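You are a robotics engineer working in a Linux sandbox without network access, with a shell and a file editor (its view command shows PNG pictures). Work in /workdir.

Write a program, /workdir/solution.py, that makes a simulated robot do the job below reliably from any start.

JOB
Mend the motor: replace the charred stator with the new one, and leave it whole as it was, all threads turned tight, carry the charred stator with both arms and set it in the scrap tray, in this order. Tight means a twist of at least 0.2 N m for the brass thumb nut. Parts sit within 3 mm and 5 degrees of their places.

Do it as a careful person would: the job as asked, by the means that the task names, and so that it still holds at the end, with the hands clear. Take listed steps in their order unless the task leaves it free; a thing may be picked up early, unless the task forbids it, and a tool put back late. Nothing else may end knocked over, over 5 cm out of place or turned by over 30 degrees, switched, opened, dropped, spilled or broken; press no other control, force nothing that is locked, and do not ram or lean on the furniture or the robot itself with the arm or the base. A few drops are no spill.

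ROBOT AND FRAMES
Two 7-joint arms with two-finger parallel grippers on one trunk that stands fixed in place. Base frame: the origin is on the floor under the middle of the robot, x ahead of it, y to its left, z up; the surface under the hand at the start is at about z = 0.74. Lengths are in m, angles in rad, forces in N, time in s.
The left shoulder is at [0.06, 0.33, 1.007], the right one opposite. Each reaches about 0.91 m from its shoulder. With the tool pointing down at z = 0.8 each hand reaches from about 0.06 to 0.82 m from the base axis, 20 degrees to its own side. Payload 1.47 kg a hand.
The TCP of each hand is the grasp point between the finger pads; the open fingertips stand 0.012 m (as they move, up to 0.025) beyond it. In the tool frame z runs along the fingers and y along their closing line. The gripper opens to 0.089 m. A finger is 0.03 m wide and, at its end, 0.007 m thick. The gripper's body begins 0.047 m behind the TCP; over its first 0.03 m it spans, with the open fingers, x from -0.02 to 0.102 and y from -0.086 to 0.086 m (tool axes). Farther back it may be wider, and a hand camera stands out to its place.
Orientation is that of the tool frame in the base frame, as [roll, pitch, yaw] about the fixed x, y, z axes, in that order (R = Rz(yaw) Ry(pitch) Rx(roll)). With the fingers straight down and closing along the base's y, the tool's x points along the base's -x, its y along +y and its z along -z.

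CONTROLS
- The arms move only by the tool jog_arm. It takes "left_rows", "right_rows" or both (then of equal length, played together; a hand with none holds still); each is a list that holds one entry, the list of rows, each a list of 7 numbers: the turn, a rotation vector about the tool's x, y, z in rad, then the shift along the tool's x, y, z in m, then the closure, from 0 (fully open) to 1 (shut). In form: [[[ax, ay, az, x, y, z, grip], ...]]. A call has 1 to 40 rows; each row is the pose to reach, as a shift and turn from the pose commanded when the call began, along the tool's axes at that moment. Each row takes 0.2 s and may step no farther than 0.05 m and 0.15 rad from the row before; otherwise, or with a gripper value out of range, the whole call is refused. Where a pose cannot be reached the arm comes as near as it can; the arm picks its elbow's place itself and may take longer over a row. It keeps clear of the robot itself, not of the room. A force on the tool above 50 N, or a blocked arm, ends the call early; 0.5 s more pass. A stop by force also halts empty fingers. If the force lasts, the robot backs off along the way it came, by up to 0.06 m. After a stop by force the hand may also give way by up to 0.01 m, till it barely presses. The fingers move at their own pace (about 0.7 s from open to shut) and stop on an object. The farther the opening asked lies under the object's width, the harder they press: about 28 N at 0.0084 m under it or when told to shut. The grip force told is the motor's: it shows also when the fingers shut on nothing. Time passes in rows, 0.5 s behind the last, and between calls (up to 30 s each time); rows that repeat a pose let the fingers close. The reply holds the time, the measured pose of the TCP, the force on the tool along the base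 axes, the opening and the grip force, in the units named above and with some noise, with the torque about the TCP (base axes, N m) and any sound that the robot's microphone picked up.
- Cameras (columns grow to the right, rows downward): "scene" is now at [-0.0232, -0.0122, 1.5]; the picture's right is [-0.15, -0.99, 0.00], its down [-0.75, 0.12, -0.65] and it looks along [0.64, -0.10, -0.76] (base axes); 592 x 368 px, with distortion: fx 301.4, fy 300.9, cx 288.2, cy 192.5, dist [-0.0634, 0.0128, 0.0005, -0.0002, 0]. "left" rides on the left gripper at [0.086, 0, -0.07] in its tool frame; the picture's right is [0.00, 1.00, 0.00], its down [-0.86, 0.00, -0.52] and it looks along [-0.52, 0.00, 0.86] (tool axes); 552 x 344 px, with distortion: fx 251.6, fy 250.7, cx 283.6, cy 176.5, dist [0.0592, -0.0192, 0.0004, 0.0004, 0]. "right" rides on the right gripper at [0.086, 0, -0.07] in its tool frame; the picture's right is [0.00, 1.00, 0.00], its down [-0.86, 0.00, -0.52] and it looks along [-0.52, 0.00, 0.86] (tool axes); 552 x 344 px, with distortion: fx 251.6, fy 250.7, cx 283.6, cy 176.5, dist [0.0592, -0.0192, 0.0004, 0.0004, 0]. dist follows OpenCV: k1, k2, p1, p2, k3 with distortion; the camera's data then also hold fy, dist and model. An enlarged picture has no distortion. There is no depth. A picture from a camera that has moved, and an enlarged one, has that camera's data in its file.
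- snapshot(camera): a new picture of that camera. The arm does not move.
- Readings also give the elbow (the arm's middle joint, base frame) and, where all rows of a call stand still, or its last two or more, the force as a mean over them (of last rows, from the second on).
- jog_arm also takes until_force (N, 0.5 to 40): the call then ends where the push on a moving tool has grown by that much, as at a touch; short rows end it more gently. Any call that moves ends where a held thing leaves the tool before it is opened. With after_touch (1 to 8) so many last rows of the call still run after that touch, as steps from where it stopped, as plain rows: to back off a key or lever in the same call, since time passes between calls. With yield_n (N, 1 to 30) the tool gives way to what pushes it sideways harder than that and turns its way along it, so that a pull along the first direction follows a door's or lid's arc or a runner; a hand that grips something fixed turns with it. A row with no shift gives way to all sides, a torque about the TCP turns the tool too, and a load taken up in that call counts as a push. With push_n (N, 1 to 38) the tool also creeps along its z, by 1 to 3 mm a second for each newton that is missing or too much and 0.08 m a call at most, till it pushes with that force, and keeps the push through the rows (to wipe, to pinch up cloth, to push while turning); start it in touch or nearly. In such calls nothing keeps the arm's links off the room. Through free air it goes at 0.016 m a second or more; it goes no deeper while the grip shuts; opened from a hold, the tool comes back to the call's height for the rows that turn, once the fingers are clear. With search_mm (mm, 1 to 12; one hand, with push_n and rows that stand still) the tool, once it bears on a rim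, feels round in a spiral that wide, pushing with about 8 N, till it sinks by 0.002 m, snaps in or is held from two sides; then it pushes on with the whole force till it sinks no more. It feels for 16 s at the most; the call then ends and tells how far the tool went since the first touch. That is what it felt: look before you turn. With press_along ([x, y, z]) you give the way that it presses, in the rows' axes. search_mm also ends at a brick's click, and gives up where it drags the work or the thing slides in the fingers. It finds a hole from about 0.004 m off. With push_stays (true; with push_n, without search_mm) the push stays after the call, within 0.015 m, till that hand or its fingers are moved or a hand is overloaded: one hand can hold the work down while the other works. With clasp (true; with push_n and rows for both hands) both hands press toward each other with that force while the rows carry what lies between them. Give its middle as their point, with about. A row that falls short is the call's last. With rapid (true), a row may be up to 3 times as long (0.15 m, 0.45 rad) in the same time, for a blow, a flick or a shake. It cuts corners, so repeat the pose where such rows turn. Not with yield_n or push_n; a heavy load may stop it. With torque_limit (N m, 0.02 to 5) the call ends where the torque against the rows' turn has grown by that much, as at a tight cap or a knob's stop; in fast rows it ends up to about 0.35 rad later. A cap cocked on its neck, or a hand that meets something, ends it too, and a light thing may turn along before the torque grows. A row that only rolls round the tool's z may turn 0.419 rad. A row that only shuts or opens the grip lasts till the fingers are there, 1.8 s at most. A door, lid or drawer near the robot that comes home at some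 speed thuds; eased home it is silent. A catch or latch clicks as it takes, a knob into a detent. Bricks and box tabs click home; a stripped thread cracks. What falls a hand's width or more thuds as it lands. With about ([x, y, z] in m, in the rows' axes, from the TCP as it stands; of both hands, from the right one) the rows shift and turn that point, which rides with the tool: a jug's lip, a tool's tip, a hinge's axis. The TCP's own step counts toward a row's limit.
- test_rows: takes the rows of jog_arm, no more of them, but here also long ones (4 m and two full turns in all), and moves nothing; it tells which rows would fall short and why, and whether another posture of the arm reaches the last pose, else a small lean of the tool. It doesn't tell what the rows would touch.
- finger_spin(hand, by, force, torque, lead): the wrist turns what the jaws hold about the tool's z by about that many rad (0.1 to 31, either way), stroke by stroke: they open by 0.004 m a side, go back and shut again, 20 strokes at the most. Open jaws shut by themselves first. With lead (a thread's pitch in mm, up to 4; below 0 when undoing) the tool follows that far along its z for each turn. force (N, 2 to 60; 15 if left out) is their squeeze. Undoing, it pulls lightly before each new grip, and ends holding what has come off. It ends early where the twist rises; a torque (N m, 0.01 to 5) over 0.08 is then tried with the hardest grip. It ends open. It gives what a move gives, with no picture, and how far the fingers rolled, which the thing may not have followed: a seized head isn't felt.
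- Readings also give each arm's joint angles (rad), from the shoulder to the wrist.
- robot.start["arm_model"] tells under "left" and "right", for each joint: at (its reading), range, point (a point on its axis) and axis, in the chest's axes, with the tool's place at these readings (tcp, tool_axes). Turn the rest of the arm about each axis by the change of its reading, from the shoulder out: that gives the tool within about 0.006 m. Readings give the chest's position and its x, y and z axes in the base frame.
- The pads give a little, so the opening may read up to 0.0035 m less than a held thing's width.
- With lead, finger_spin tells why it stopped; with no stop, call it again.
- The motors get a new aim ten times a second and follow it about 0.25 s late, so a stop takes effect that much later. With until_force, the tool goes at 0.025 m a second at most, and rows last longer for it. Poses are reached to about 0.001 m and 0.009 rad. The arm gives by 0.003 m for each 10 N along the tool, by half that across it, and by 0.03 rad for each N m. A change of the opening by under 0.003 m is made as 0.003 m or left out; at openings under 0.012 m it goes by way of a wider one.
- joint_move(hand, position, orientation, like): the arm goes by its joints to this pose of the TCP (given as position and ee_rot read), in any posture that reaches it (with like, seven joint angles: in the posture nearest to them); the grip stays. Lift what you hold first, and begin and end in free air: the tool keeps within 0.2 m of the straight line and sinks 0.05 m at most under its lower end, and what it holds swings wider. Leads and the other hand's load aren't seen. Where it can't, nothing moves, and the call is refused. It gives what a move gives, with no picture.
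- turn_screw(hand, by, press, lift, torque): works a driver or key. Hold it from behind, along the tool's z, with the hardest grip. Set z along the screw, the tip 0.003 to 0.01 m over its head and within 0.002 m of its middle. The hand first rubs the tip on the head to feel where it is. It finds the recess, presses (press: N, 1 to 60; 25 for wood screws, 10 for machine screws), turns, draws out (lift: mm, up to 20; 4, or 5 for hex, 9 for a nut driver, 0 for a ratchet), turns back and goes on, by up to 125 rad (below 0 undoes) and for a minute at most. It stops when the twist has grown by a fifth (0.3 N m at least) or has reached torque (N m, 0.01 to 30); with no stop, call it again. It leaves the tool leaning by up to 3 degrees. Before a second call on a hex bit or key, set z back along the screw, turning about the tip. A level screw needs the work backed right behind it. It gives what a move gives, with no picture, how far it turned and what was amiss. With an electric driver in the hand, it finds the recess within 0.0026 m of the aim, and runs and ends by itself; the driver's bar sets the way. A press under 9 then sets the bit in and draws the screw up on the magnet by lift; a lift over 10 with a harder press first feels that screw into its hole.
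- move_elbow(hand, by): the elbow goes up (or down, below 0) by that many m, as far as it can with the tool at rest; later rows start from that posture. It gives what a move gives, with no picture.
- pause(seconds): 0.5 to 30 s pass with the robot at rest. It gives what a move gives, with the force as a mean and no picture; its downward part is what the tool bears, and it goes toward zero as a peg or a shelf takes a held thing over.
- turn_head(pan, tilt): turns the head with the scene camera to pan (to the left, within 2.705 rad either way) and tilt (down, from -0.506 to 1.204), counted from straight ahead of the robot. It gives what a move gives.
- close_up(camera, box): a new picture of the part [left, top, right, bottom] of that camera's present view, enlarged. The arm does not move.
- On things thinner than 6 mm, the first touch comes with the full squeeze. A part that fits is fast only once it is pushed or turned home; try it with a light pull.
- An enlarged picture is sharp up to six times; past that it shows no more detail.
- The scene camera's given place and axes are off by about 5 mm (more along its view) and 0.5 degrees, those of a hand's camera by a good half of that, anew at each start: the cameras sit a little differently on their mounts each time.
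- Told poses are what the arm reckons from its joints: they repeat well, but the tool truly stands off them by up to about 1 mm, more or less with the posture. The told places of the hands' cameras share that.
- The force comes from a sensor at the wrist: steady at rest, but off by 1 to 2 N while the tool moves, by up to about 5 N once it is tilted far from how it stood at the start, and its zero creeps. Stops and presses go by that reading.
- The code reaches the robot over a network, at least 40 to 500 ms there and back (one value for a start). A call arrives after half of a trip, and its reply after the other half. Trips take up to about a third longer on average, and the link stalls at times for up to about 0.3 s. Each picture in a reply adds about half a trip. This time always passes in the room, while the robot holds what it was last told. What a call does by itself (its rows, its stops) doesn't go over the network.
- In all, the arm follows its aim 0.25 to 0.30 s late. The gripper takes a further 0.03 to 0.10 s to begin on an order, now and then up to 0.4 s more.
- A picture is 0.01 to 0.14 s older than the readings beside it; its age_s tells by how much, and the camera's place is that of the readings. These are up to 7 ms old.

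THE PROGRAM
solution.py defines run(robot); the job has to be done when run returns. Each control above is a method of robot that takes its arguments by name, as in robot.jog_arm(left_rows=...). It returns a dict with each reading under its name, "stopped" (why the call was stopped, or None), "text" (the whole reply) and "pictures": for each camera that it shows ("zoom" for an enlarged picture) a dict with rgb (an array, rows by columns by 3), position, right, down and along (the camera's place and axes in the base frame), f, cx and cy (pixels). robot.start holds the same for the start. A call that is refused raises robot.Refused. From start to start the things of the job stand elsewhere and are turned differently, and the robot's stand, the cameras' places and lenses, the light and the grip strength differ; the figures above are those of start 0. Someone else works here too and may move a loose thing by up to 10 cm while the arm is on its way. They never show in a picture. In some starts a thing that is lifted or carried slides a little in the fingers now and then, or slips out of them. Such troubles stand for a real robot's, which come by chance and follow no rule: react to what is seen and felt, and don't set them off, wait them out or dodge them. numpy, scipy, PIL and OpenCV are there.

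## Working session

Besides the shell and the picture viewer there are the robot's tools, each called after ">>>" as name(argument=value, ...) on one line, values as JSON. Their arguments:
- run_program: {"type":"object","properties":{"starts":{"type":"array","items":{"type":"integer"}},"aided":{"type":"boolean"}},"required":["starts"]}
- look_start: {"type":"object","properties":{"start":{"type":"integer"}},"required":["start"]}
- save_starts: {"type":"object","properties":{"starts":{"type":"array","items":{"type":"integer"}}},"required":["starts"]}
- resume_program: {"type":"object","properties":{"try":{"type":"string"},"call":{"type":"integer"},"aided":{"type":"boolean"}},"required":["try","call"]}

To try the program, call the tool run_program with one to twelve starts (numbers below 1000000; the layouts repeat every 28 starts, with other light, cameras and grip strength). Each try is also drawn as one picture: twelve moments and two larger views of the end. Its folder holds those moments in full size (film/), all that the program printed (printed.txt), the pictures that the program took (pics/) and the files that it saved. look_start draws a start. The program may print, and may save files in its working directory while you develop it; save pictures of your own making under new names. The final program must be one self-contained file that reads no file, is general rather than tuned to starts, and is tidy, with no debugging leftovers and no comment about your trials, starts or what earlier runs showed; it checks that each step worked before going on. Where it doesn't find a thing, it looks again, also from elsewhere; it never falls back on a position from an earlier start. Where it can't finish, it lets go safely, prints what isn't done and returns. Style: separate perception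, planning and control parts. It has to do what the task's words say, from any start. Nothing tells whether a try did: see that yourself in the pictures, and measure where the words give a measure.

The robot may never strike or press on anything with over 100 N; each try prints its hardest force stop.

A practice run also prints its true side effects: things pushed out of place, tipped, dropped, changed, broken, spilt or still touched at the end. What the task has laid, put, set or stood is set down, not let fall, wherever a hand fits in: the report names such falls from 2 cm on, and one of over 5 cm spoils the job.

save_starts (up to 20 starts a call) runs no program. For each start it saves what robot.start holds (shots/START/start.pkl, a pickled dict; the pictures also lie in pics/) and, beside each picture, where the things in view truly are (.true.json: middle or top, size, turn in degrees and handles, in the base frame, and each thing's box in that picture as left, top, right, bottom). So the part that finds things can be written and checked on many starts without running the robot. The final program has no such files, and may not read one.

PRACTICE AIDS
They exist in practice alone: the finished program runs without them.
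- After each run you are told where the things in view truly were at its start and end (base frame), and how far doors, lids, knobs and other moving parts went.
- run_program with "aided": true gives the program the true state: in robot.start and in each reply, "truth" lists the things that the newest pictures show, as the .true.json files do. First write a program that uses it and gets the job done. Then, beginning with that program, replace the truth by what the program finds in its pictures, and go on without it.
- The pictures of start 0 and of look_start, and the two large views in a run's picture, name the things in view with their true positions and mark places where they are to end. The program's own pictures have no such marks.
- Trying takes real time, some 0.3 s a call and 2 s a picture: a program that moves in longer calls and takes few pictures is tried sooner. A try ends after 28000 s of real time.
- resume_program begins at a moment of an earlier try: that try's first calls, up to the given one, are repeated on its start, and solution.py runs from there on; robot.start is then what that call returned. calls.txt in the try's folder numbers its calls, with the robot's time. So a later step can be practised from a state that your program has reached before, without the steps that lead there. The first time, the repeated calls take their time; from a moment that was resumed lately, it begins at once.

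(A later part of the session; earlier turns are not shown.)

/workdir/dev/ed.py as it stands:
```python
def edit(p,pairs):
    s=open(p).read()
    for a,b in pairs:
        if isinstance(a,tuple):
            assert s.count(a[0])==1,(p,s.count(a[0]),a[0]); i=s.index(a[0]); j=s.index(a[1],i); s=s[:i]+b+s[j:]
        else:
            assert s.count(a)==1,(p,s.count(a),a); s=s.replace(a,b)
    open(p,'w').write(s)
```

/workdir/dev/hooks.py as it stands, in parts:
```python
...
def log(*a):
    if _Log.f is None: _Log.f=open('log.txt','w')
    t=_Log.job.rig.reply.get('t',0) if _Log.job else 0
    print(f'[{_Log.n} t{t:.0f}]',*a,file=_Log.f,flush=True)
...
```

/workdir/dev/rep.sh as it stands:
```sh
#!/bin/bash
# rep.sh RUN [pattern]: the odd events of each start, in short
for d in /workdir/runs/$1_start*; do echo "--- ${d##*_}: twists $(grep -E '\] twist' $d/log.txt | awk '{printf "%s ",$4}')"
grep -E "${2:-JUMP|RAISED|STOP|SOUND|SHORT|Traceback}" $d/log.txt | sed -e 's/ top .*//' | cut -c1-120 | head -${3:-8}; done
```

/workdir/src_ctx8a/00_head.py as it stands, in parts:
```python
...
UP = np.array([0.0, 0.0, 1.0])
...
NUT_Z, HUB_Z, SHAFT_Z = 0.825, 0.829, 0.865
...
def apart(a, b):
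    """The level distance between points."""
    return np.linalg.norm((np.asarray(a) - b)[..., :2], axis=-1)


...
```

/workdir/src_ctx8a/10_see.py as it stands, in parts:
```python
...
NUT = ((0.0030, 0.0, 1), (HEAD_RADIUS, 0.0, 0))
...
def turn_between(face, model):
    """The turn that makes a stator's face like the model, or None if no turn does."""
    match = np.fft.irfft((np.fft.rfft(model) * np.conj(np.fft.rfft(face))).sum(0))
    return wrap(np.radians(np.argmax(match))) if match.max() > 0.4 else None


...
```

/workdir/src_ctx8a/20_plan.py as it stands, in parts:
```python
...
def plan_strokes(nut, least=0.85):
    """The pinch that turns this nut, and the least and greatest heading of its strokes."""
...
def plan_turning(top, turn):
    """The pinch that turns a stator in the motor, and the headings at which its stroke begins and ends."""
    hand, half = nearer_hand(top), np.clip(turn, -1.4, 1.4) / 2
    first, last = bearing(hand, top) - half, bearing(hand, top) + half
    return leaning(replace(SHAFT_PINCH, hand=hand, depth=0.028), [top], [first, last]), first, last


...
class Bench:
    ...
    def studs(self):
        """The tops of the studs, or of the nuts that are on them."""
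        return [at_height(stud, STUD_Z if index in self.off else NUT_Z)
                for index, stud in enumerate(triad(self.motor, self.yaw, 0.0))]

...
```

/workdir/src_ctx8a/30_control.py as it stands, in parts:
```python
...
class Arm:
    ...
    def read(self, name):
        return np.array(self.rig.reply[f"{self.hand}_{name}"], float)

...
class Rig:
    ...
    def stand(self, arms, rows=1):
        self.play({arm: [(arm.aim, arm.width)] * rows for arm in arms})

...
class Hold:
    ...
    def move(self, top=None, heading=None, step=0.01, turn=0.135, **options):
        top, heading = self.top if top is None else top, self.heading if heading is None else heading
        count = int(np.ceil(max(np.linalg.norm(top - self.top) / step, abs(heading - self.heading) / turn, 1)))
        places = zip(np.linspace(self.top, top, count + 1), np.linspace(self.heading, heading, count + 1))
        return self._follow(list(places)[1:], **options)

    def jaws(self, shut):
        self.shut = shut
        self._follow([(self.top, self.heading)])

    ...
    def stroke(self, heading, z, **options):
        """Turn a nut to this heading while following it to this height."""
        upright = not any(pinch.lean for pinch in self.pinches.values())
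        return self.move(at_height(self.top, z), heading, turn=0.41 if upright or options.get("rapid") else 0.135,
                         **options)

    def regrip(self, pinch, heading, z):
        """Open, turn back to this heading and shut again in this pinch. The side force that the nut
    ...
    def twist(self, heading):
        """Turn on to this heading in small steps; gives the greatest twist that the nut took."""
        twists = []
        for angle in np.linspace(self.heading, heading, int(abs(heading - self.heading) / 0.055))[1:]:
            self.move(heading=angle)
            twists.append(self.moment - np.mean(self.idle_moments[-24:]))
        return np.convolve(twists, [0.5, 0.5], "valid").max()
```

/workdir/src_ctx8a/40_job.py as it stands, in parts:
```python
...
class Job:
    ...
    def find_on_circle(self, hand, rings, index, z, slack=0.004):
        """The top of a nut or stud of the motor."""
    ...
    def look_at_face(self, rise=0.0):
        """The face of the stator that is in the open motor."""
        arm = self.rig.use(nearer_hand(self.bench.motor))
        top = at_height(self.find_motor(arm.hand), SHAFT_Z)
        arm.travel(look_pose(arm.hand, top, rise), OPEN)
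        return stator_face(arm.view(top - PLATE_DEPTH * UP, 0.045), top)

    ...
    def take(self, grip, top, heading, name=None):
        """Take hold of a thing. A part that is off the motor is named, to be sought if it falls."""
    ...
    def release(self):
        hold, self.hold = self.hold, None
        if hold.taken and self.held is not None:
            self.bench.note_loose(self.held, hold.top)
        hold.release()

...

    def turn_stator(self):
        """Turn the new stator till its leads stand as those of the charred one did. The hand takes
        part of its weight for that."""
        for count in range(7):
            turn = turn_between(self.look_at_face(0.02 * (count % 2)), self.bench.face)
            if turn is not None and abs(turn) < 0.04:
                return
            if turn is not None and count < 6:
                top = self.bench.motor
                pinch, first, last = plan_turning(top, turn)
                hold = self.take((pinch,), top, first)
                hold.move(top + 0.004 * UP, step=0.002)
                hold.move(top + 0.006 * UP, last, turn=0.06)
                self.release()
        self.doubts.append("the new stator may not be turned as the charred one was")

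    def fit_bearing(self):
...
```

>>> run_program(starts=[13,56,91,45,53,54,55,57,37,71,80,66], aided=true)

```text
start 13: the program ran to its end; ended at 2413 s after 1237 calls; force stops 0; side effects: none; picture: runs/039_start13/film.png
truly, at the start (base frame, m): new stator middle [0.618, -0.384, 0.814], turned -85.0 degrees; maroon top cover middle [0.655, -0.13, 0.811], turned -90.0 degrees; brass thumb nut middle [0.743, -0.13, 0.811], turned -90.0 degrees; brass thumb nut middle [0.611, -0.054, 0.811], turned -90.0 degrees; brass thumb nut middle [0.611, -0.206, 0.811], turned -90.0 degrees; charred stator middle [0.655, -0.13, 0.805], turned -90.0 degrees; scrap top [0.713, 0.22, 0.744], turned -80.0 degrees; round stator block middle [0.618, -0.384, 0.755], turned -85.0 degrees; maroon motor housing middle [0.655, -0.13, 0.775], turned -90.0 degrees; round stator block middle [0.615, -0.56, 0.755], turned -76.0 degrees
truly, at the end (base frame, m): new stator middle [0.655, -0.13, 0.805], turned -91.0 degrees; maroon top cover middle [0.655, -0.131, 0.811], turned -89.0 degrees; brass thumb nut middle [0.742, -0.131, 0.811], turned -48.0 degrees; brass thumb nut middle [0.611, -0.055, 0.811], turned -175.0 degrees; brass thumb nut middle [0.611, -0.206, 0.811], turned -16.0 degrees; charred stator middle [0.718, 0.199, 0.804], turned -105.0 degrees; scrap top [0.713, 0.22, 0.744], turned -80.0 degrees; round stator block middle [0.619, -0.382, 0.755], turned -87.0 degrees
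Trying again, as stopped in row 8 (right hand): the held thing left the tool.
Trying again, as stopped in row 16 (left hand): the held thing left the tool.
The motor is mended and the charred stator is in the scrap tray.

start 56: the program ran to its end; ended at 1934 s after 1097 calls; force stops 0; side effects: none; picture: runs/039_start56/film.png
truly, at the start (base frame, m): new stator middle [0.578, -0.356, 0.814], turned -82.0 degrees; maroon top cover middle [0.605, -0.08, 0.811], turned -90.0 degrees; brass thumb nut middle [0.693, -0.08, 0.811], turned -90.0 degrees; brass thumb nut middle [0.561, -0.004, 0.811], turned -90.0 degrees; brass thumb nut middle [0.561, -0.156, 0.811], turned -90.0 degrees; charred stator middle [0.605, -0.08, 0.805], turned -90.0 degrees; scrap top [0.59, 0.205, 0.744], turned -94.0 degrees; round stator block middle [0.578, -0.356, 0.755], turned -82.0 degrees; maroon motor housing middle [0.605, -0.08, 0.775], turned -90.0 degrees; scrap tray middle [0.59, 0.205, 0.757], turned -94.0 degrees
truly, at the end (base frame, m): new stator middle [0.604, -0.081, 0.805], turned -91.0 degrees; maroon top cover middle [0.604, -0.08, 0.811], turned -89.0 degrees; brass thumb nut middle [0.691, -0.08, 0.811], turned 7.0 degrees; brass thumb nut middle [0.56, -0.005, 0.811], turned 40.0 degrees; brass thumb nut middle [0.561, -0.157, 0.811], turned -154.0 degrees; charred stator middle [0.589, 0.183, 0.804], turned -90.0 degrees; scrap top [0.59, 0.205, 0.744], turned -94.0 degrees; round stator block middle [0.578, -0.356, 0.755], turned -82.0 degrees
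Trying again, as stopped in row 4 (right hand): the held thing left the tool.
Trying again, as stopped in row 5 (left hand): the held thing left the tool.
Trying again, as stopped in row 16 (right hand): the held thing left the tool.
The motor is mended and the charred stator is in the scrap tray.

start 91: the program ran to its end; ended at 2252 s after 1214 calls; force stops 0; side effects: none; picture: runs/039_start91/film.png
truly, at the start (base frame, m): new stator middle [0.648, -0.247, 0.814], turned -73.0 degrees; maroon top cover middle [0.705, -0.03, 0.811], turned -90.0 degrees; brass thumb nut middle [0.793, -0.03, 0.811], turned -90.0 degrees; brass thumb nut middle [0.661, 0.046, 0.811], turned -90.0 degrees; brass thumb nut middle [0.661, -0.106, 0.811], turned -90.0 degrees; charred stator middle [0.705, -0.03, 0.805], turned -90.0 degrees; scrap top [0.734, 0.317, 0.744], turned -103.0 degrees; round stator block middle [0.648, -0.247, 0.755], turned -73.0 degrees; maroon motor housing middle [0.705, -0.03, 0.775], turned -90.0 degrees
truly, at the end (base frame, m): new stator middle [0.703, -0.03, 0.805], turned -94.0 degrees; maroon top cover middle [0.704, -0.03, 0.811], turned -94.0 degrees; brass thumb nut middle [0.79, -0.035, 0.811], turned 61.0 degrees; brass thumb nut middle [0.664, 0.048, 0.811], turned 122.0 degrees; brass thumb nut middle [0.655, -0.103, 0.811], turned 34.0 degrees; charred stator middle [0.723, 0.296, 0.804], turned -115.0 degrees; scrap top [0.728, 0.316, 0.744], turned -104.0 degrees
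The motor is mended and the charred stator is in the scrap tray.

start 45: the program ran to its end; ended at 2326 s after 1215 calls; force stops 0; side effects: none; picture: runs/039_start45/film.png
truly, at the start (base frame, m): new stator middle [0.735, -0.35, 0.814], turned -95.0 degrees; maroon top cover middle [0.705, -0.13, 0.811], turned -90.0 degrees; brass thumb nut middle [0.793, -0.13, 0.811], turned -90.0 degrees; brass thumb nut middle [0.661, -0.054, 0.811], turned -90.0 degrees; brass thumb nut middle [0.661, -0.206, 0.811], turned -90.0 degrees; charred stator middle [0.705, -0.13, 0.805], turned -90.0 degrees; scrap top [0.8, 0.166, 0.744], turned -72.0 degrees; maroon motor housing middle [0.705, -0.13, 0.775], turned -90.0 degrees
truly, at the end (base frame, m): new stator middle [0.703, -0.132, 0.805], turned -92.0 degrees; maroon top cover middle [0.704, -0.133, 0.811], turned -92.0 degrees; brass thumb nut middle [0.791, -0.135, 0.811], turned 8.0 degrees; brass thumb nut middle [0.663, -0.055, 0.811], turned -127.0 degrees; brass thumb nut middle [0.657, -0.206, 0.811], turned 144.0 degrees; charred stator middle [0.8, 0.146, 0.804], turned -111.0 degrees; scrap top [0.795, 0.165, 0.744], turned -73.0 degrees; drying oven timer dial middle [0.572, 0.659, 1.066], turned to 0.0 degrees (shut 0.0, open 270.0); round stator block middle [0.592, -0.565, 0.755], turned -80.0 degrees
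truly, parts that move: drying oven timer dial turns from 0 (shut) to 270 (open) degrees: 0 at the start, 0 to 0 on the way, 0 at the end
Trying again, as stopped in row 7 (right hand): the held thing left the tool.
The motor is mended and the charred stator is in the scrap tray.

start 53: the program ran to its end; ended at 1797 s after 1041 calls; force stops 0; side effects: none; picture: runs/039_start53/film.png
truly, at the start (base frame, m): new stator middle [0.606, -0.298, 0.814], turned -113.0 degrees; maroon top cover middle [0.605, -0.03, 0.811], turned -90.0 degrees; brass thumb nut middle [0.692, -0.03, 0.811], turned -90.0 degrees; brass thumb nut middle [0.561, 0.046, 0.811], turned -90.0 degrees; brass thumb nut middle [0.561, -0.106, 0.811], turned -90.0 degrees; charred stator middle [0.605, -0.03, 0.805], turned -90.0 degrees; scrap top [0.636, 0.292, 0.744], turned -74.0 degrees; round stator block middle [0.606, -0.298, 0.755], turned -113.0 degrees; maroon motor housing middle [0.605, -0.03, 0.775], turned -90.0 degrees; round stator block middle [0.592, -0.467, 0.755], turned -89.0 degrees; scrap tray middle [0.636, 0.292, 0.757], turned -74.0 degrees; motor leaflet middle [0.828, -0.108, 0.873], turned -90.0 degrees
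truly, at the end (base frame, m): new stator middle [0.603, -0.03, 0.805], turned -92.0 degrees; maroon top cover middle [0.603, -0.03, 0.811], turned -91.0 degrees; brass thumb nut middle [0.691, -0.032, 0.811], turned 71.0 degrees; brass thumb nut middle [0.561, 0.046, 0.811], turned 111.0 degrees; brass thumb nut middle [0.558, -0.105, 0.811], turned -141.0 degrees; charred stator middle [0.641, 0.272, 0.804], turned -116.0 degrees; scrap top [0.636, 0.292, 0.744], turned -74.0 degrees; round stator block middle [0.592, -0.467, 0.755], turned -89.0 degrees; round stator block middle [0.606, -0.298, 0.755], turned -113.0 degrees
The motor is mended and the charred stator is in the scrap tray.

start 54: the program ran to its end; ended at 2408 s after 1169 calls; force stops 0; side effects: none; picture: runs/039_start54/film.png
truly, at the start (base frame, m): new stator middle [0.643, -0.315, 0.814], turned -119.0 degrees; maroon top cover middle [0.655, -0.03, 0.811], turned -90.0 degrees; brass thumb nut middle [0.743, -0.03, 0.811], turned -90.0 degrees; brass thumb nut middle [0.611, 0.046, 0.811], turned -90.0 degrees; brass thumb nut middle [0.611, -0.106, 0.811], turned -90.0 degrees; charred stator middle [0.655, -0.03, 0.805], turned -90.0 degrees; scrap top [0.65, 0.243, 0.744], turned -102.0 degrees; scrap tray middle [0.65, 0.243, 0.757], turned -102.0 degrees; maroon motor housing middle [0.655, -0.03, 0.775], turned -90.0 degrees; round stator block middle [0.643, -0.315, 0.755], turned -119.0 degrees
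truly, at the end (base frame, m): new stator middle [0.655, -0.03, 0.805], turned -94.0 degrees; maroon top cover middle [0.655, -0.03, 0.811], turned -91.0 degrees; brass thumb nut middle [0.743, -0.033, 0.811], turned -46.0 degrees; brass thumb nut middle [0.613, 0.046, 0.811], turned 121.0 degrees; brass thumb nut middle [0.61, -0.105, 0.811], turned -145.0 degrees; charred stator middle [0.646, 0.224, 0.804], turned -110.0 degrees; scrap top [0.65, 0.243, 0.744], turned -102.0 degrees
Trying again, as stopped in row 5 (left hand): the held thing left the tool.
Not done as it should be: the new stator may not be turned as the charred one was.

start 55: the program ran to its end; ended at 1748 s after 1039 calls; force stops 0; side effects: none; picture: runs/039_start55/film.png
truly, at the start (base frame, m): new stator middle [0.677, -0.425, 0.814], turned -83.0 degrees; maroon top cover middle [0.655, -0.13, 0.811], turned -90.0 degrees; brass thumb nut middle [0.743, -0.13, 0.811], turned -90.0 degrees; brass thumb nut middle [0.611, -0.054, 0.811], turned -90.0 degrees; brass thumb nut middle [0.611, -0.206, 0.811], turned -90.0 degrees; charred stator middle [0.655, -0.13, 0.805], turned -90.0 degrees; scrap top [0.708, 0.221, 0.744], turned -89.0 degrees; scrap tray middle [0.708, 0.221, 0.757], turned -89.0 degrees; maroon motor housing middle [0.655, -0.13, 0.775], turned -90.0 degrees
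truly, at the end (base frame, m): new stator middle [0.652, -0.13, 0.805], turned -93.0 degrees; maroon top cover middle [0.652, -0.131, 0.811], turned -92.0 degrees; brass thumb nut middle [0.739, -0.134, 0.811], turned -129.0 degrees; brass thumb nut middle [0.611, -0.053, 0.811], turned 178.0 degrees; brass thumb nut middle [0.605, -0.205, 0.811], turned -167.0 degrees; charred stator middle [0.708, 0.199, 0.804], turned -105.0 degrees; scrap top [0.708, 0.221, 0.744], turned -89.0 degrees
The motor is mended and the charred stator is in the scrap tray.

start 57: the program ran to its end; ended at 2072 s after 1191 calls; force stops 0; side effects: none; picture: runs/039_start57/film.png
truly, at the start (base frame, m): new stator middle [0.542, -0.268, 0.814], turned -114.0 degrees; maroon top cover middle [0.655, -0.03, 0.811], turned -90.0 degrees; brass thumb nut middle [0.743, -0.03, 0.811], turned -90.0 degrees; brass thumb nut middle [0.611, 0.046, 0.811], turned -90.0 degrees; brass thumb nut middle [0.611, -0.106, 0.811], turned -90.0 degrees; charred stator middle [0.655, -0.03, 0.805], turned -90.0 degrees; scrap top [0.684, 0.278, 0.744], turned -121.0 degrees; round stator block middle [0.542, -0.268, 0.755], turned -114.0 degrees; maroon motor housing middle [0.655, -0.03, 0.775], turned -90.0 degrees; scrap tray middle [0.684, 0.278, 0.757], turned -121.0 degrees
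truly, at the end (base frame, m): new stator middle [0.651, -0.03, 0.805], turned -92.0 degrees; maroon top cover middle [0.651, -0.03, 0.811], turned -92.0 degrees; brass thumb nut middle [0.739, -0.033, 0.811], turned -145.0 degrees; brass thumb nut middle [0.61, 0.047, 0.811], turned -106.0 degrees; brass thumb nut middle [0.605, -0.104, 0.811], turned -144.0 degrees; charred stator middle [0.673, 0.262, 0.804], turned -117.0 degrees; scrap top [0.684, 0.278, 0.744], turned -121.0 degrees; round stator block middle [0.542, -0.268, 0.755], turned -114.0 degrees
Trying again, as stopped in row 5 (left hand): the held thing left the tool.
Trying again, as the fingers have not got hold of it.
The motor is mended and the charred stator is in the scrap tray.

start 37: the program ran to its end; ended at 1911 s after 1144 calls; force stops 0; side effects: none; picture: runs/039_start37/film.png
truly, at the start (base frame, m): new stator middle [0.68, -0.38, 0.814], turned -75.0 degrees; maroon top cover middle [0.705, -0.13, 0.811], turned -90.0 degrees; brass thumb nut middle [0.793, -0.13, 0.811], turned -90.0 degrees; brass thumb nut middle [0.661, -0.054, 0.811], turned -90.0 degrees; brass thumb nut middle [0.661, -0.206, 0.811], turned -90.0 degrees; charred stator middle [0.705, -0.13, 0.805], turned -90.0 degrees; scrap top [0.685, 0.182, 0.744], turned -74.0 degrees; scrap tray middle [0.685, 0.182, 0.757], turned -74.0 degrees; maroon motor housing middle [0.705, -0.13, 0.775], turned -90.0 degrees
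truly, at the end (base frame, m): new stator middle [0.702, -0.131, 0.805], turned -92.0 degrees; maroon top cover middle [0.702, -0.131, 0.811], turned -92.0 degrees; brass thumb nut middle [0.789, -0.135, 0.811], turned -52.0 degrees; brass thumb nut middle [0.661, -0.054, 0.811], turned 140.0 degrees; brass thumb nut middle [0.655, -0.206, 0.811], turned 40.0 degrees; charred stator middle [0.708, 0.167, 0.804], turned -116.0 degrees; scrap top [0.703, 0.187, 0.744], turned -74.0 degrees; drying oven timer dial middle [0.572, 0.659, 1.066], turned to 0.0 degrees (shut 0.0, open 270.0)
truly, parts that move: drying oven timer dial turns from 0 (shut) to 270 (open) degrees: 0 at the start, 0 to 0 on the way, 0 at the end
Trying again, as the fingers have not got hold of it.
The motor is mended and the charred stator is in the scrap tray.

start 71: the program ran to its end; ended at 1998 s after 1108 calls; force stops 0; side effects: none; picture: runs/039_start71/film.png
truly, at the start (base frame, m): new stator middle [0.628, -0.469, 0.814], turned -114.0 degrees; maroon top cover middle [0.705, -0.18, 0.811], turned -90.0 degrees; brass thumb nut middle [0.793, -0.18, 0.811], turned -90.0 degrees; brass thumb nut middle [0.661, -0.104, 0.811], turned -90.0 degrees; brass thumb nut middle [0.661, -0.256, 0.811], turned -90.0 degrees; charred stator middle [0.705, -0.18, 0.805], turned -90.0 degrees; scrap top [0.71, 0.232, 0.744], turned -58.0 degrees; scrap tray middle [0.71, 0.232, 0.757], turned -58.0 degrees; maroon motor housing middle [0.705, -0.18, 0.775], turned -90.0 degrees
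truly, at the end (base frame, m): new stator middle [0.702, -0.181, 0.805], turned -92.0 degrees; maroon top cover middle [0.702, -0.181, 0.811], turned -89.0 degrees; brass thumb nut middle [0.79, -0.18, 0.811], turned 18.0 degrees; brass thumb nut middle [0.658, -0.105, 0.811], turned -51.0 degrees; brass thumb nut middle [0.659, -0.257, 0.811], turned 130.0 degrees; charred stator middle [0.703, 0.203, 0.804], turned -121.0 degrees; scrap top [0.692, 0.221, 0.744], turned -58.0 degrees; drying oven timer dial middle [0.572, 0.609, 1.066], turned to 0.0 degrees (shut 0.0, open 270.0); round stator block middle [0.627, -0.464, 0.755], turned -119.0 degrees
truly, parts that move: drying oven timer dial turns from 0 (shut) to 270 (open) degrees: 0 at the start, 0 to 0 on the way, 0 at the end
The motor is mended and the charred stator is in the scrap tray.

start 80: the program ran to its end; ended at 2009 s after 1116 calls; force stops 0; side effects: none; picture: runs/039_start80/film.png
truly, at the start (base frame, m): new stator middle [0.734, -0.413, 0.814], turned -88.0 degrees; maroon top cover middle [0.705, -0.18, 0.811], turned -90.0 degrees; brass thumb nut middle [0.793, -0.18, 0.811], turned -90.0 degrees; brass thumb nut middle [0.661, -0.104, 0.811], turned -90.0 degrees; brass thumb nut middle [0.661, -0.256, 0.811], turned -90.0 degrees; charred stator middle [0.705, -0.18, 0.805], turned -90.0 degrees; scrap top [0.73, 0.123, 0.744], turned -91.0 degrees; maroon motor housing middle [0.705, -0.18, 0.775], turned -90.0 degrees; round stator block middle [0.734, -0.413, 0.755], turned -88.0 degrees
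truly, at the end (base frame, m): new stator middle [0.703, -0.181, 0.805], turned -88.0 degrees; maroon top cover middle [0.703, -0.182, 0.811], turned -91.0 degrees; brass thumb nut middle [0.79, -0.182, 0.811], turned -11.0 degrees; brass thumb nut middle [0.66, -0.105, 0.811], turned 18.0 degrees; brass thumb nut middle [0.658, -0.256, 0.811], turned 53.0 degrees; charred stator middle [0.729, 0.105, 0.804], turned -107.0 degrees; scrap top [0.73, 0.123, 0.744], turned -91.0 degrees; drying oven timer dial middle [0.572, 0.609, 1.066], turned to 0.0 degrees (shut 0.0, open 270.0)
truly, parts that move: drying oven timer dial turns from 0 (shut) to 270 (open) degrees: 0 at the start, 0 to 0 on the way, 0 at the end
Trying again, as the fingers have not got hold of it.
The motor is mended and the charred stator is in the scrap tray.

start 66: the program ran to its end; ended at 2833 s after 1415 calls; force stops 0; side effects: none; picture: runs/039_start66/film.png
truly, at the start (base frame, m): new stator middle [0.707, -0.435, 0.814], turned -106.0 degrees; maroon top cover middle [0.705, -0.18, 0.811], turned -90.0 degrees; brass thumb nut middle [0.792, -0.18, 0.811], turned -90.0 degrees; brass thumb nut middle [0.661, -0.104, 0.811], turned -90.0 degrees; brass thumb nut middle [0.661, -0.256, 0.811], turned -90.0 degrees; charred stator middle [0.705, -0.18, 0.805], turned -90.0 degrees; scrap top [0.792, 0.249, 0.744], turned -63.0 degrees; round stator block middle [0.707, -0.435, 0.755], turned -106.0 degrees; maroon motor housing middle [0.705, -0.18, 0.775], turned -90.0 degrees; round stator block middle [0.627, -0.607, 0.755], turned -62.0 degrees
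truly, at the end (base frame, m): new stator middle [0.704, -0.181, 0.805], turned -91.0 degrees; maroon top cover middle [0.704, -0.181, 0.811], turned -91.0 degrees; brass thumb nut middle [0.791, -0.183, 0.811], turned -31.0 degrees; brass thumb nut middle [0.662, -0.104, 0.811], turned -54.0 degrees; brass thumb nut middle [0.658, -0.255, 0.811], turned 128.0 degrees; charred stator middle [0.801, 0.229, 0.804], turned -116.0 degrees; scrap top [0.792, 0.246, 0.744], turned -63.0 degrees; drying oven timer dial middle [0.573, 0.609, 1.066], turned to 0.0 degrees (shut 0.0, open 270.0)
truly, parts that move: drying oven timer dial turns from 0 (shut) to 270 (open) degrees: 0 at the start, 0 to 0 on the way, 0 at the end
The motor is mended and the charred stator is in the scrap tray.
```

```bash
cd /workdir; dev/rep.sh 039 'RAISED|SHORT|REFUSED|SOUND|Traceback' 6 | cut -c1-130; echo; grep -E 'FACE' runs/039_start54/log.txt
```

```text
--- start13: twists 0.357 0.31 0.353 
[911 t1762] carry RAISED Slip('stopped in row 8 (right hand): the held thing left the tool')
[978 t1899] carry RAISED Slip('stopped in row 16 (left hand): the held thing left the tool')
--- start37: twists 0.321 0.378 0.35 
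[927 t1557] take RAISED Slip('the fingers have not got hold of it')
--- start45: twists 0.261 0.327 0.283 
[190 t406] carry RAISED Slip('stopped in row 7 (right hand): the held thing left the tool')
--- start53: twists 0.282 0.291 0.33 
--- start54: twists 0.314 0.316 0.323 
[662 t1374] lift RAISED Slip('stopped in row 5 (left hand): the held thing left the tool')
--- start55: twists 0.394 0.383 0.377 
--- start56: twists 0.287 0.24 0.266 
[262 t539] lift RAISED Slip('stopped in row 4 (right hand): the held thing left the tool')
[558 t1000] lift RAISED Slip('stopped in row 5 (left hand): the held thing left the tool')
[892 t1550] carry RAISED Slip('stopped in row 16 (right hand): the held thing left the tool')
--- start57: twists 0.352 0.367 0.353 
[782 t1400] carry RAISED Slip('stopped in row 5 (left hand): the held thing left the tool')
[844 t1493] take RAISED Slip('the fingers have not got hold of it')
--- start66: twists 0.205 0.224 0.223 0.218 0.21 0.189 0.223 0.233 0.237 0.241 0.228 0.233 0.237 0.245 
--- start71: twists 0.263 0.259 0.251 
--- start80: twists 0.346 0.385 0.34 
[868 t1558] take RAISED Slip('the fingers have not got hold of it')
--- start91: twists 0.363 0.299 0.332 

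[488 t1071] FACE 55 0.88 0.29 [-146.0]
[502 t1100] FACE 3 0.91 0.29 [-93.0]
[516 t1124] FACE 3 0.92 0.29 [-93.0]
[533 t1153] FACE 3 0.91 0.29 [-93.0]
[549 t1180] FACE 3 0.93 0.28 [-93.0]
[567 t1209] FACE 3 0.93 0.28 [-93.0]
[585 t1238] FACE 3 0.92 0.28 [-93.0]
```

```bash
cd /workdir && for d in runs/039_start*; do echo -n "${d##*_}: "; grep FACE $d/log.txt | sed -e 's/.*FACE //' | awk '{printf "%s(%s/%s)%s  ",$1,$2,$3,$4}'; echo; done; grep -n -A45 'turn it as' runs/039_start54/log.txt | grep -E 'take|FACE' | cut -c1-220 | head -20
```

```text
start13: 12(0.93/0.31)[-102.0]  1(0.93/0.30)[-91.0]  
start37: -1(0.92/0.29)[-91.0]  
start45: 23(0.92/0.29)[-114.0]  7(0.94/0.28)[-97.0]  0(0.93/0.32)[-90.0]  
start53: 42(0.90/0.29)[-132.0]  7(0.92/0.29)[-97.0]  1(0.92/0.28)[-92.0]  
start54: 55(0.88/0.29)[-146.0]  3(0.91/0.29)[-93.0]  3(0.92/0.29)[-93.0]  3(0.91/0.29)[-93.0]  3(0.93/0.28)[-93.0]  3(0.93/0.28)[-93.0]  3(0.92/0.28)[-93.0]  
start55: 12(0.92/0.30)[-102.0]  1(0.92/0.35)[-91.0]  
start56: 12(0.91/0.31)[-101.0]  4(0.91/0.29)[-94.0]  2(0.92/0.29)[-91.0]  
start57: 23(0.92/0.32)[-114.0]  1(0.93/0.33)[-91.0]  
start66: 19(0.91/0.29)[-109.0]  5(0.93/0.30)[-95.0]  -3(0.90/0.34)[-88.0]  -1(0.92/0.32)[-90.0]  
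start71: 41(0.91/0.31)[-131.0]  2(0.93/0.32)[-92.0]  
start80: -2(0.93/0.31)[-88.0]  
start91: 11(0.92/0.29)[-101.0]  4(0.93/0.32)[-94.0]  1(0.93/0.31)[-91.0]  
144-[488 t1071] FACE 55 0.88 0.29 [-146.0]
145-[492 t1081] take top 657.0 -28.5 865.0 h -0.01 F -0.5 -1.2 0.2 r: e -0.2 -0.8 0.3 F -0.7 -1.3 0.8 w 14.8 g 28 tare -0.2 -0.1 0.7 lean 0.00 J 0.6 0.8 -0.2 1.2 0.1 1.2 0.4
147-[502 t1100] FACE 3 0.91 0.29 [-93.0]
148-[506 t1110] take top 656.7 -28.1 865.0 h 0.44 F 0.3 -0.8 0.1 r: e 0.3 -0.8 0.2 F -0.1 -0.9 0.8 w 14.8 g 28 tare -0.4 -0.1 0.6 lean 0.00 J 0.5 0.8 -0.1 1.2 0.1 1.2 -0.0
150-[516 t1124] FACE 3 0.92 0.29 [-93.0]
151-[523 t1138] take top 656.7 -28.2 865.0 h 0.44 F 0.4 -0.8 0.1 r: e 0.8 0.1 0.1 F -0.1 -1.1 0.7 w 14.8 g 28 tare -0.5 -0.3 0.7 lean 0.00 J 0.5 0.8 -0.1 1.2 0.1 1.2 -0.0
153-[533 t1153] FACE 3 0.91 0.29 [-93.0]
154-[539 t1165] take top 656.5 -28.2 865.0 h 0.44 F 0.2 -0.1 0.1 r: e 0.2 -0.2 0.3 F -0.2 -0.3 0.9 w 14.8 g 28 tare -0.4 -0.3 0.9 lean 0.00 J 0.5 0.8 -0.1 1.2 0.0 1.2 0.0
156-[549 t1180] FACE 3 0.93 0.28 [-93.0]
157-[557 t1194] take top 656.5 -28.2 865.0 h 0.44 F 0.4 -1.3 0.2 r: e -0.1 -0.5 0.2 F 0.2 -1.7 0.8 w 14.8 g 28 tare -0.2 -0.4 0.7 lean 0.00 J 0.5 0.8 -0.1 1.2 0.0 1.2 0.0
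159-[567 t1209] FACE 3 0.93 0.28 [-93.0]
160-[575 t1223] take top 656.5 -28.1 865.0 h 0.44 F 0.0 -0.2 0.1 r: e 0.5 -0.5 0.5 F -0.1 -0.5 0.9 w 14.8 g 28 tare -0.2 -0.2 0.8 lean 0.00 J 0.5 0.8 -0.0 1.2 0.0 1.2 0.0
162-[585 t1238] FACE 3 0.92 0.28 [-93.0]
168-[607 t1276] take top 577.1 -207.5 751.0 h 0.08 F -0.1 -0.1 0.6 r: e 0.1 -0.3 0.2 F -0.4 -0.6 1.2 w 34.6 g 28 tare -0.2 -0.4 0.6 lean 0.00 J 0.4 0.5 -0.1 2.0 0.1 0.7 0.1
```

```bash
cd /workdir && for d in runs/037_start{13,10,12,2,6,8}; do echo "== $d"; grep -E '\] Y (start|off|back)' $d/log.txt | sed -e 's/.*\] Y//' | cut -c1-120; done; echo; for s in 57 91 37; do echo "== $s"; grep -E 'stereo . (SHAFT_END|HOUSING) ([0-9.-]+ ){3}.*(charred|new|maroon)|=====' runs/039_start$s/log.txt | awk '/=====/{printf "\n%s %s %s %s: ",$4,$5,$6,$7} /stereo/{printf "(%s %s) ",$6,$7}' | cut -c1-120 | grep '('; done
```

```text
== runs/037_start13
 start [(-90.0, [0.655, -0.13])] [-90.0, -90.0, -90.0]
 off -4.5 -2.2 0.0 4 [(-87.0, [0.651, -0.131])] [-87.0, -87.0, -87.0]
 back [(-87.0, [0.653, -0.131])] [-87.0, -87.0, -87.0]
 off -4.5 2.2 0.0 -4 [(-86.0, [0.652, -0.131])] [-86.0, -86.0, -86.0]
 back [(-87.0, [0.653, -0.13])] [-87.0, -87.0, -87.0]
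== runs/037_start10
 start [(-90.0, [0.705, -0.18])] [-90.0, -90.0, -90.0]
 off -2.5 -4.3 0.0 -4 [(-90.0, [0.703, -0.182])] [-90.0, -90.0, -90.0]
 back [(-89.0, [0.705, -0.181])] [-89.0, -89.0, -89.0]
 off -4.3 2.5 0.0 -4 [(-93.0, [0.701, -0.18])] [-93.0, -93.0, -93.0]
 back [(-95.0, [0.703, -0.18])] [-95.0, -95.0, -95.0]
== runs/037_start12
 start [(-90.0, [0.605, 0.02])] [-90.0, -90.0, -90.0]
 off 3.4 3.7 0.0 -4 [(-92.0, [0.606, 0.022])] [-92.0, -92.0, -92.0]
 back [(-92.0, [0.606, 0.022])] [-92.0, -92.0, -92.0]
 off -0.5 5.0 0.0 4 [(-91.0, [0.605, 0.024])] [-91.0, -91.0, -91.0]
 back [(-91.0, [0.605, 0.024])] [-91.0, -91.0, -91.0]
== runs/037_start2
 start [(-90.0, [0.655, -0.13])] [-90.0, -90.0, -90.0]
 off -4.6 2.1 0.0 4 [(-91.0, [0.651, -0.129])] [-91.0, -91.0, -91.0]
 back [(-92.0, [0.653, -0.128])] [-92.0, -92.0, -92.0]
 off -4.0 3.0 0.0 -4 [(-92.0, [0.652, -0.128])] [-92.0, -92.0, -92.0]
 back [(-92.0, [0.652, -0.128])] [-92.0, -92.0, -92.0]
== runs/037_start6
 start [(-90.0, [0.605, -0.13])] [-90.0, -90.0, -90.0]
 off -0.7 -5.0 0.0 -4 [(-90.0, [0.605, -0.132])] [-90.0, -90.0, -90.0]
 back [(-90.0, [0.605, -0.132])] [-90.0, -90.0, -90.0]
 off 4.0 2.9 0.0 4 [(-89.0, [0.609, -0.128])] [-89.0, -89.0, -89.0]
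 back [(-89.0, [0.607, -0.129])] [-89.0, -89.0, -89.0]
== runs/037_start8
 start [(-90.0, [0.655, -0.03])] [-90.0, -90.0, -90.0]
 off -5.0 0.5 0.0 4 [(-86.0, [0.651, -0.029])] [-86.0, -86.0, -86.0]
 back [(-88.0, [0.653, -0.028])] [-88.0, -88.0, -88.0]
 off 1.9 -4.6 0.0 4 [(-89.0, [0.656, -0.032])] [-89.0, -89.0, -89.0]
 back [(-89.0, [0.656, -0.032])] [-89.0, -89.0, -89.0]

== 57
find the things : (540.3 -269.0) 
take out the charred: (653.6 -31.8) (493.0 141.3) 
fit the new stator: (651.4 -31.6) (540.3 -268.8) (493.1 141.1) 
turn it as the: (651.4 -31.6) (651.4 -31.7) (493.1 141.3) 
fit the bearing : (651.3 -31.8) (492.9 141.3) 
fit the cover : (651.2 -30.2) (493.1 141.2) 
fit and tighten nut: (493.1 141.2) 
fit and tighten nut: (493.2 141.0) 
fit and tighten nut: (493.0 141.3) 
fit and tighten nut: (493.2 141.4) 
fit and tighten nut: (493.0 141.2) 
set the charred stator: (493.0 141.4) (671.7 261.9) 
== 91
find the things : (646.8 -247.6) 
take out the charred: (704.4 -29.3) (544.8 102.1) 
fit the new stator: (703.7 -29.4) (647.0 -247.5) (544.7 102.1) 
turn it as the: (703.2 -29.3) (703.4 -29.1) (703.4 -29.0) (544.8 101.5) 
fit the bearing : (703.3 -29.1) (545.0 101.4) 
fit the cover : (703.3 -28.4) (544.7 102.1) 
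fit and tighten nut: (544.8 101.3) 
fit and tighten nut: (544.6 102.2) 
fit and tighten nut: (544.9 101.4) 
set the charred stator: (544.8 102.0) (667.8 271.3) 
== 37
find the things : (679.6 -380.3) 
take off the cover: (703.4 -130.4) 
take off the bearing: (703.8 -131.3) 
take out the charred: (704.0 -131.2) (548.6 -10.3) 
fit the new stator: (702.7 -131.0) (679.5 -380.3) (629.8 -312.7) (548.4 -10.2) 
turn it as the: (702.1 -132.1) (548.4 -10.4) 
fit the bearing : (702.2 -132.1) (548.5 -10.4) 
fit the cover : (701.3 -131.2) (547.6 -9.1) 
fit and tighten nut: (548.6 -10.5) 
fit and tighten nut: (548.6 -10.5) 
fit and tighten nut: (548.4 -10.4) 
fit and tighten nut: (548.4 -10.4) 
set the charred stator: (547.5 -9.5) (706.8 166.8) 
```

```bash
cd /workdir && for d in runs/039_start*; do echo -n "${d##*_}: "; grep -E '\] twist' $d/log.txt | sed -e 's/.*\] twist //' | awk '{printf "%s(%s g%s) ",$1,$12,$NF}' | cut -c1-150; done; cat > /tmp/e.py <<'E'
import sys; sys.path.insert(0,'dev')
from ed import edit
edit('src/40_job.py',[
(('    def turn_stator(self):','        self.doubts.append("the new stator'),'''    def turn_stator(self):
        """Turn the new stator till its leads stand as those of the charred one did. The hand takes
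        part of its weight for that, and after a stroke that the pads gave way to it makes a longer one."""
        before, play = np.inf, 0.0
        for count in range(8):
            turn = turn_between(self.look_at_face(0.02 * (count % 2)), self.bench.face)
            if turn is not None and abs(turn) < (0.04 if count < 5 else 0.06):
                return
            if turn is not None and count < 7:
                top, play, before = self.bench.motor, (play + 0.04) * (abs(turn - before) < 0.025), turn
                pinch, first, last = plan_turning(top, turn + np.copysign(play, turn))
                hold = self.take((pinch,), top, first)
                hold.move(top + 0.004 * UP, step=0.002)
                hold.move(top + 0.006 * UP, last, turn=0.06)
                self.release()
''')])
E
python3 /tmp/e.py; cat > dev/g7.py <<'E'
# tighten the nuts from their first state, and log true turn against measured twist
def ONLY(job,S):
    def tight():
        R=job.rig
        def yaw():
            T=[t for t in R.reply['truth'] if 'centre' in t]; n=min((t for t in T if 'nut' in t['name']),key=lambda t:apart(t['centre'],job.hold.top)); c=[t['yaw'] for t in T if 'cover' in t['name']]
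            return round(n['yaw']-(c[0]+90 if c else 0))
        for index in (0,1,2):
            pinch,last,first=plan_strokes(job.bench.studs()[index]); middle=(first+last)/2
            hold=job.take((pinch,),job.find_on_circle(pinch.hand,NUT,index,NUT_Z,.01),middle)
            for _ in range(4): hold.regrip(pinch,middle+.3,NUT_Z)
            if index==2:
                out=[]
                for a in np.arange(.25,-.5,-.05):
                    hold.move(heading=middle+a); m=[]
                    for _ in range(5): R.stand(hold.pinches); m.append(hold.moment)
                    out.append(f'{yaw()}:{np.mean(m)-np.mean(hold.idle_moments):.2f}')
                log('Y ramp',' '.join(out))
            out=[]
            for _ in range(4):
                for _ in range(2):
                    hold.regrip(pinch,min(first,middle+.85),NUT_Z); hold.stroke(max(last,middle-.85),NUT_Z,rapid=True); out.append(yaw())
                hold.regrip(pinch,middle+.5,NUT_Z); t=hold.twist(middle-.5); out.append(f'[{t:.2f} {yaw()}]')
            g=float(next(iter(hold.pinches)).read('grip_force')); hold.jaws(False); log('Y',index,f'lean {pinch.lean:.2f} g {g:.1f}',*out,'open',yaw()); job.release()
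    return [S[0],('tight',tight)]
E
./mk.sh dev/g7.py
```

```text
start13: 0.357(r: g28) 0.31(r: g28) 0.353(r: g28) 
start37: 0.321(r: g28) 0.378(r: g28) 0.35(r: g28) 
start45: 0.261(r: g23) 0.327(r: g23) 0.283(r: g23) 
start53: 0.282(r: g27) 0.291(l: g26) 0.33(r: g27) 
start54: 0.314(r: g27) 0.316(l: g28) 0.323(r: g28) 
start55: 0.394(r: g28) 0.383(r: g28) 0.377(r: g28) 
start56: 0.287(r: g23) 0.24(r: g23) 0.266(r: g23) 
start57: 0.352(r: g27) 0.367(l: g27) 0.353(r: g28) 
start66: 0.205(r: g20) 0.224(r: g20) 0.223(r: g19) 0.218(r: g20) 0.21(r: g19) 0.189(r: g20) 0.223(r: g20) 0.233(r: g20) 0.237(r: g20) 0.241(r: g21) 0.228(r: g2
start71: 0.263(r: g23) 0.259(r: g23) 0.251(r: g23) 
start80: 0.346(r: g28) 0.385(r: g28) 0.34(r: g28) 
start91: 0.363(r: g28) 0.299(l: g28) 0.332(r: g28) 
2338 solution.py
```

>>> run_program(starts=[66,71,56,55], aided=true)

```text
start 66: the program ran to its end; ended at 861 s after 566 calls; force stops 0; side effects: none; picture: runs/040_start66/film.png
truly, at the start (base frame, m): new stator middle [0.707, -0.435, 0.814], turned -106.0 degrees; maroon top cover middle [0.705, -0.18, 0.811], turned -90.0 degrees; brass thumb nut middle [0.792, -0.18, 0.811], turned -90.0 degrees; brass thumb nut middle [0.661, -0.104, 0.811], turned -90.0 degrees; brass thumb nut middle [0.661, -0.256, 0.811], turned -90.0 degrees; charred stator middle [0.705, -0.18, 0.805], turned -90.0 degrees; scrap top [0.792, 0.249, 0.744], turned -63.0 degrees; round stator block middle [0.707, -0.435, 0.755], turned -106.0 degrees; maroon motor housing middle [0.705, -0.18, 0.775], turned -90.0 degrees; round stator block middle [0.627, -0.607, 0.755], turned -62.0 degrees
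truly, at the end (base frame, m): new stator middle [0.707, -0.435, 0.814], turned -106.0 degrees; maroon top cover middle [0.705, -0.18, 0.811], turned -91.0 degrees; brass thumb nut middle [0.792, -0.181, 0.811], turned -112.0 degrees; brass thumb nut middle [0.662, -0.104, 0.811], turned -115.0 degrees; brass thumb nut middle [0.66, -0.255, 0.811], turned -118.0 degrees; charred stator middle [0.705, -0.18, 0.805], turned -91.0 degrees; scrap top [0.792, 0.249, 0.744], turned -63.0 degrees; maroon motor housing middle [0.705, -0.18, 0.775], turned -91.0 degrees; round stator block middle [0.707, -0.435, 0.755], turned -106.0 degrees; motor leaflet middle [0.921, -0.325, 0.873], turned -90.0 degrees; drying oven timer dial middle [0.573, 0.609, 1.066], turned to 0.0 degrees (shut 0.0, open 270.0); round stator block middle [0.627, -0.607, 0.755], turned -62.0 degrees
truly, parts that move: drying oven timer dial turns from 0 (shut) to 270 (open) degrees: 0 at the start, 0 to 0 on the way, 0 at the end
The motor is mended and the charred stator is in the scrap tray.

start 71: the program ran to its end; ended at 683 s after 561 calls; force stops 0; side effects: none; picture: runs/040_start71/film.png
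truly, at the start (base frame, m): new stator middle [0.628, -0.469, 0.814], turned -114.0 degrees; maroon top cover middle [0.705, -0.18, 0.811], turned -90.0 degrees; brass thumb nut middle [0.793, -0.18, 0.811], turned -90.0 degrees; brass thumb nut middle [0.661, -0.104, 0.811], turned -90.0 degrees; brass thumb nut middle [0.661, -0.256, 0.811], turned -90.0 degrees; charred stator middle [0.705, -0.18, 0.805], turned -90.0 degrees; scrap top [0.71, 0.232, 0.744], turned -58.0 degrees; scrap tray middle [0.71, 0.232, 0.757], turned -58.0 degrees; maroon motor housing middle [0.705, -0.18, 0.775], turned -90.0 degrees
truly, at the end (base frame, m): new stator middle [0.628, -0.469, 0.814], turned -114.0 degrees; maroon top cover middle [0.704, -0.18, 0.811], turned -91.0 degrees; brass thumb nut middle [0.792, -0.181, 0.811], turned -116.0 degrees; brass thumb nut middle [0.662, -0.103, 0.811], turned -118.0 degrees; brass thumb nut middle [0.659, -0.255, 0.811], turned -122.0 degrees; charred stator middle [0.705, -0.18, 0.805], turned -91.0 degrees; scrap top [0.71, 0.232, 0.744], turned -58.0 degrees; maroon motor housing middle [0.704, -0.18, 0.775], turned -91.0 degrees; motor leaflet middle [0.923, -0.263, 0.873], turned -90.0 degrees; drying oven timer dial middle [0.572, 0.609, 1.066], turned to 0.0 degrees (shut 0.0, open 270.0)
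truly, parts that move: drying oven timer dial turns from 0 (shut) to 270 (open) degrees: 0 at the start, 0 to 0 on the way, 0 at the end
The motor is mended and the charred stator is in the scrap tray.

start 56: the program ran to its end; ended at 680 s after 565 calls; force stops 0; side effects: none; picture: runs/040_start56/film.png
truly, at the start (base frame, m): new stator middle [0.578, -0.356, 0.814], turned -82.0 degrees; maroon top cover middle [0.605, -0.08, 0.811], turned -90.0 degrees; brass thumb nut middle [0.693, -0.08, 0.811], turned -90.0 degrees; brass thumb nut middle [0.561, -0.004, 0.811], turned -90.0 degrees; brass thumb nut middle [0.561, -0.156, 0.811], turned -90.0 degrees; charred stator middle [0.605, -0.08, 0.805], turned -90.0 degrees; scrap top [0.59, 0.205, 0.744], turned -94.0 degrees; round stator block middle [0.578, -0.356, 0.755], turned -82.0 degrees; maroon motor housing middle [0.605, -0.08, 0.775], turned -90.0 degrees; scrap tray middle [0.59, 0.205, 0.757], turned -94.0 degrees
truly, at the end (base frame, m): new stator middle [0.578, -0.356, 0.814], turned -82.0 degrees; maroon top cover middle [0.605, -0.08, 0.811], turned -90.0 degrees; brass thumb nut middle [0.692, -0.08, 0.811], turned -115.0 degrees; brass thumb nut middle [0.561, -0.004, 0.811], turned -120.0 degrees; brass thumb nut middle [0.561, -0.155, 0.811], turned -119.0 degrees; charred stator middle [0.605, -0.08, 0.805], turned -90.0 degrees; scrap top [0.59, 0.205, 0.744], turned -94.0 degrees; maroon motor housing middle [0.605, -0.08, 0.775], turned -90.0 degrees; motor leaflet middle [0.829, -0.18, 0.873], turned -90.0 degrees; scrap tray middle [0.59, 0.205, 0.757], turned -94.0 degrees; round stator block middle [0.669, -0.533, 0.755], turned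 -105.0 degrees
The motor is mended and the charred stator is in the scrap tray.

start 55: the program ran to its end; ended at 623 s after 567 calls; force stops 0; side effects: none; picture: runs/040_start55/film.png
truly, at the start (base frame, m): new stator middle [0.677, -0.425, 0.814], turned -83.0 degrees; maroon top cover middle [0.655, -0.13, 0.811], turned -90.0 degrees; brass thumb nut middle [0.743, -0.13, 0.811], turned -90.0 degrees; brass thumb nut middle [0.611, -0.054, 0.811], turned -90.0 degrees; brass thumb nut middle [0.611, -0.206, 0.811], turned -90.0 degrees; charred stator middle [0.655, -0.13, 0.805], turned -90.0 degrees; scrap top [0.708, 0.221, 0.744], turned -89.0 degrees; scrap tray middle [0.708, 0.221, 0.757], turned -89.0 degrees; maroon motor housing middle [0.655, -0.13, 0.775], turned -90.0 degrees
truly, at the end (base frame, m): new stator middle [0.677, -0.425, 0.814], turned -83.0 degrees; maroon top cover middle [0.654, -0.129, 0.811], turned -93.0 degrees; brass thumb nut middle [0.741, -0.134, 0.811], turned -127.0 degrees; brass thumb nut middle [0.615, -0.051, 0.811], turned -134.0 degrees; brass thumb nut middle [0.606, -0.202, 0.811], turned -132.0 degrees; charred stator middle [0.654, -0.129, 0.805], turned -93.0 degrees; scrap top [0.708, 0.221, 0.744], turned -89.0 degrees; maroon motor housing middle [0.654, -0.129, 0.775], turned -93.0 degrees; motor leaflet middle [0.877, -0.247, 0.873], turned -89.0 degrees
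The motor is mended and the charred stator is in the scrap tray.
```

```bash
cd /workdir; for d in runs/040_start*; do echo "== $d"; grep -E '\] Y ' $d/log.txt | sed -e 's/.*\] Y//' | cut -c1-220; done
```

```text
== runs/040_start55
 0 lean 0.10 g 28.0 -119 -119 [0.41 -120] -120 -120 [0.37 -122] -121 -122 [0.36 -123] -123 -124 [0.38 -125] open -125
 1 lean 0.00 g 28.1 -123 -123 [0.38 -124] -125 -125 [0.38 -126] -127 -127 [0.37 -128] -129 -129 [0.39 -130] open -130
 ramp -93:0.02 -95:0.03 -98:0.03 -99:0.05 -99:0.01 -99:0.03 -99:0.00 -101:0.04 -103:0.03 -106:0.02 -108:0.05 -110:0.08 -112:0.11 -115:0.14 -117:0.20
 2 lean 0.00 g 27.7 -122 -123 [0.36 -124] -123 -124 [0.37 -125] -125 -126 [0.33 -127] -127 -127 [0.38 -129] open -129
== runs/040_start56
 0 lean 0.00 g 22.7 -110 -110 [0.26 -112] -112 -112 [0.24 -113] -113 -114 [0.28 -115] -115 -115 [0.26 -116] open -116
 1 lean 0.00 g 22.8 -113 -114 [0.22 -115] -115 -115 [0.26 -117] -117 -117 [0.27 -118] -118 -118 [0.27 -120] open -120
 ramp -93:0.04 -95:0.04 -96:0.04 -96:0.04 -96:0.00 -96:-0.00 -96:-0.03 -96:0.03 -98:0.04 -101:0.02 -103:0.08 -105:0.06 -107:0.06 -109:0.07 -111:0.13
 2 lean 0.00 g 22.9 -114 -114 [0.25 -115] -115 -116 [0.27 -117] -117 -117 [0.30 -118] -118 -118 [0.26 -119] open -119
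== runs/040_start66
 0 lean 0.35 g 20.1 -102 -103 [0.24 -106] -107 -108 [0.20 -109] -109 -110 [0.20 -111] -111 -111 [0.23 -112] open -112
 1 lean 0.00 g 19.9 -109 -109 [0.20 -111] -111 -111 [0.23 -112] -113 -113 [0.20 -114] -114 -114 [0.23 -115] open -115
 ramp -89:-0.03 -90:-0.00 -93:0.01 -95:0.03 -97:0.04 -100:0.04 -102:0.05 -104:0.08 -106:0.09 -108:0.10 -109:0.10 -109:0.08 -110:0.08 -110:0.08 -110:0.07
 2 lean 0.00 g 20.3 -110 -110 [0.24 -113] -113 -113 [0.23 -114] -114 -114 [0.25 -116] -116 -116 [0.24 -117] open -117
== runs/040_start71
 0 lean 0.35 g 23.1 -109 -110 [0.25 -111] -112 -112 [0.29 -113] -113 -113 [0.23 -114] -114 -114 [0.26 -115] open -115
 1 lean 0.00 g 22.7 -112 -113 [0.26 -114] -114 -114 [0.27 -115] -115 -115 [0.28 -116] -116 -116 [0.24 -117] open -117
 ramp -89:-0.03 -91:0.02 -93:0.02 -95:0.03 -98:0.05 -100:0.05 -102:0.06 -105:0.07 -107:0.09 -109:0.10 -111:0.12 -112:0.15 -113:0.10 -113:0.11 -113:0.11
 2 lean 0.00 g 22.9 -113 -114 [0.30 -116] -116 -116 [0.26 -117] -118 -118 [0.28 -119] -119 -119 [0.26 -121] open -121
```

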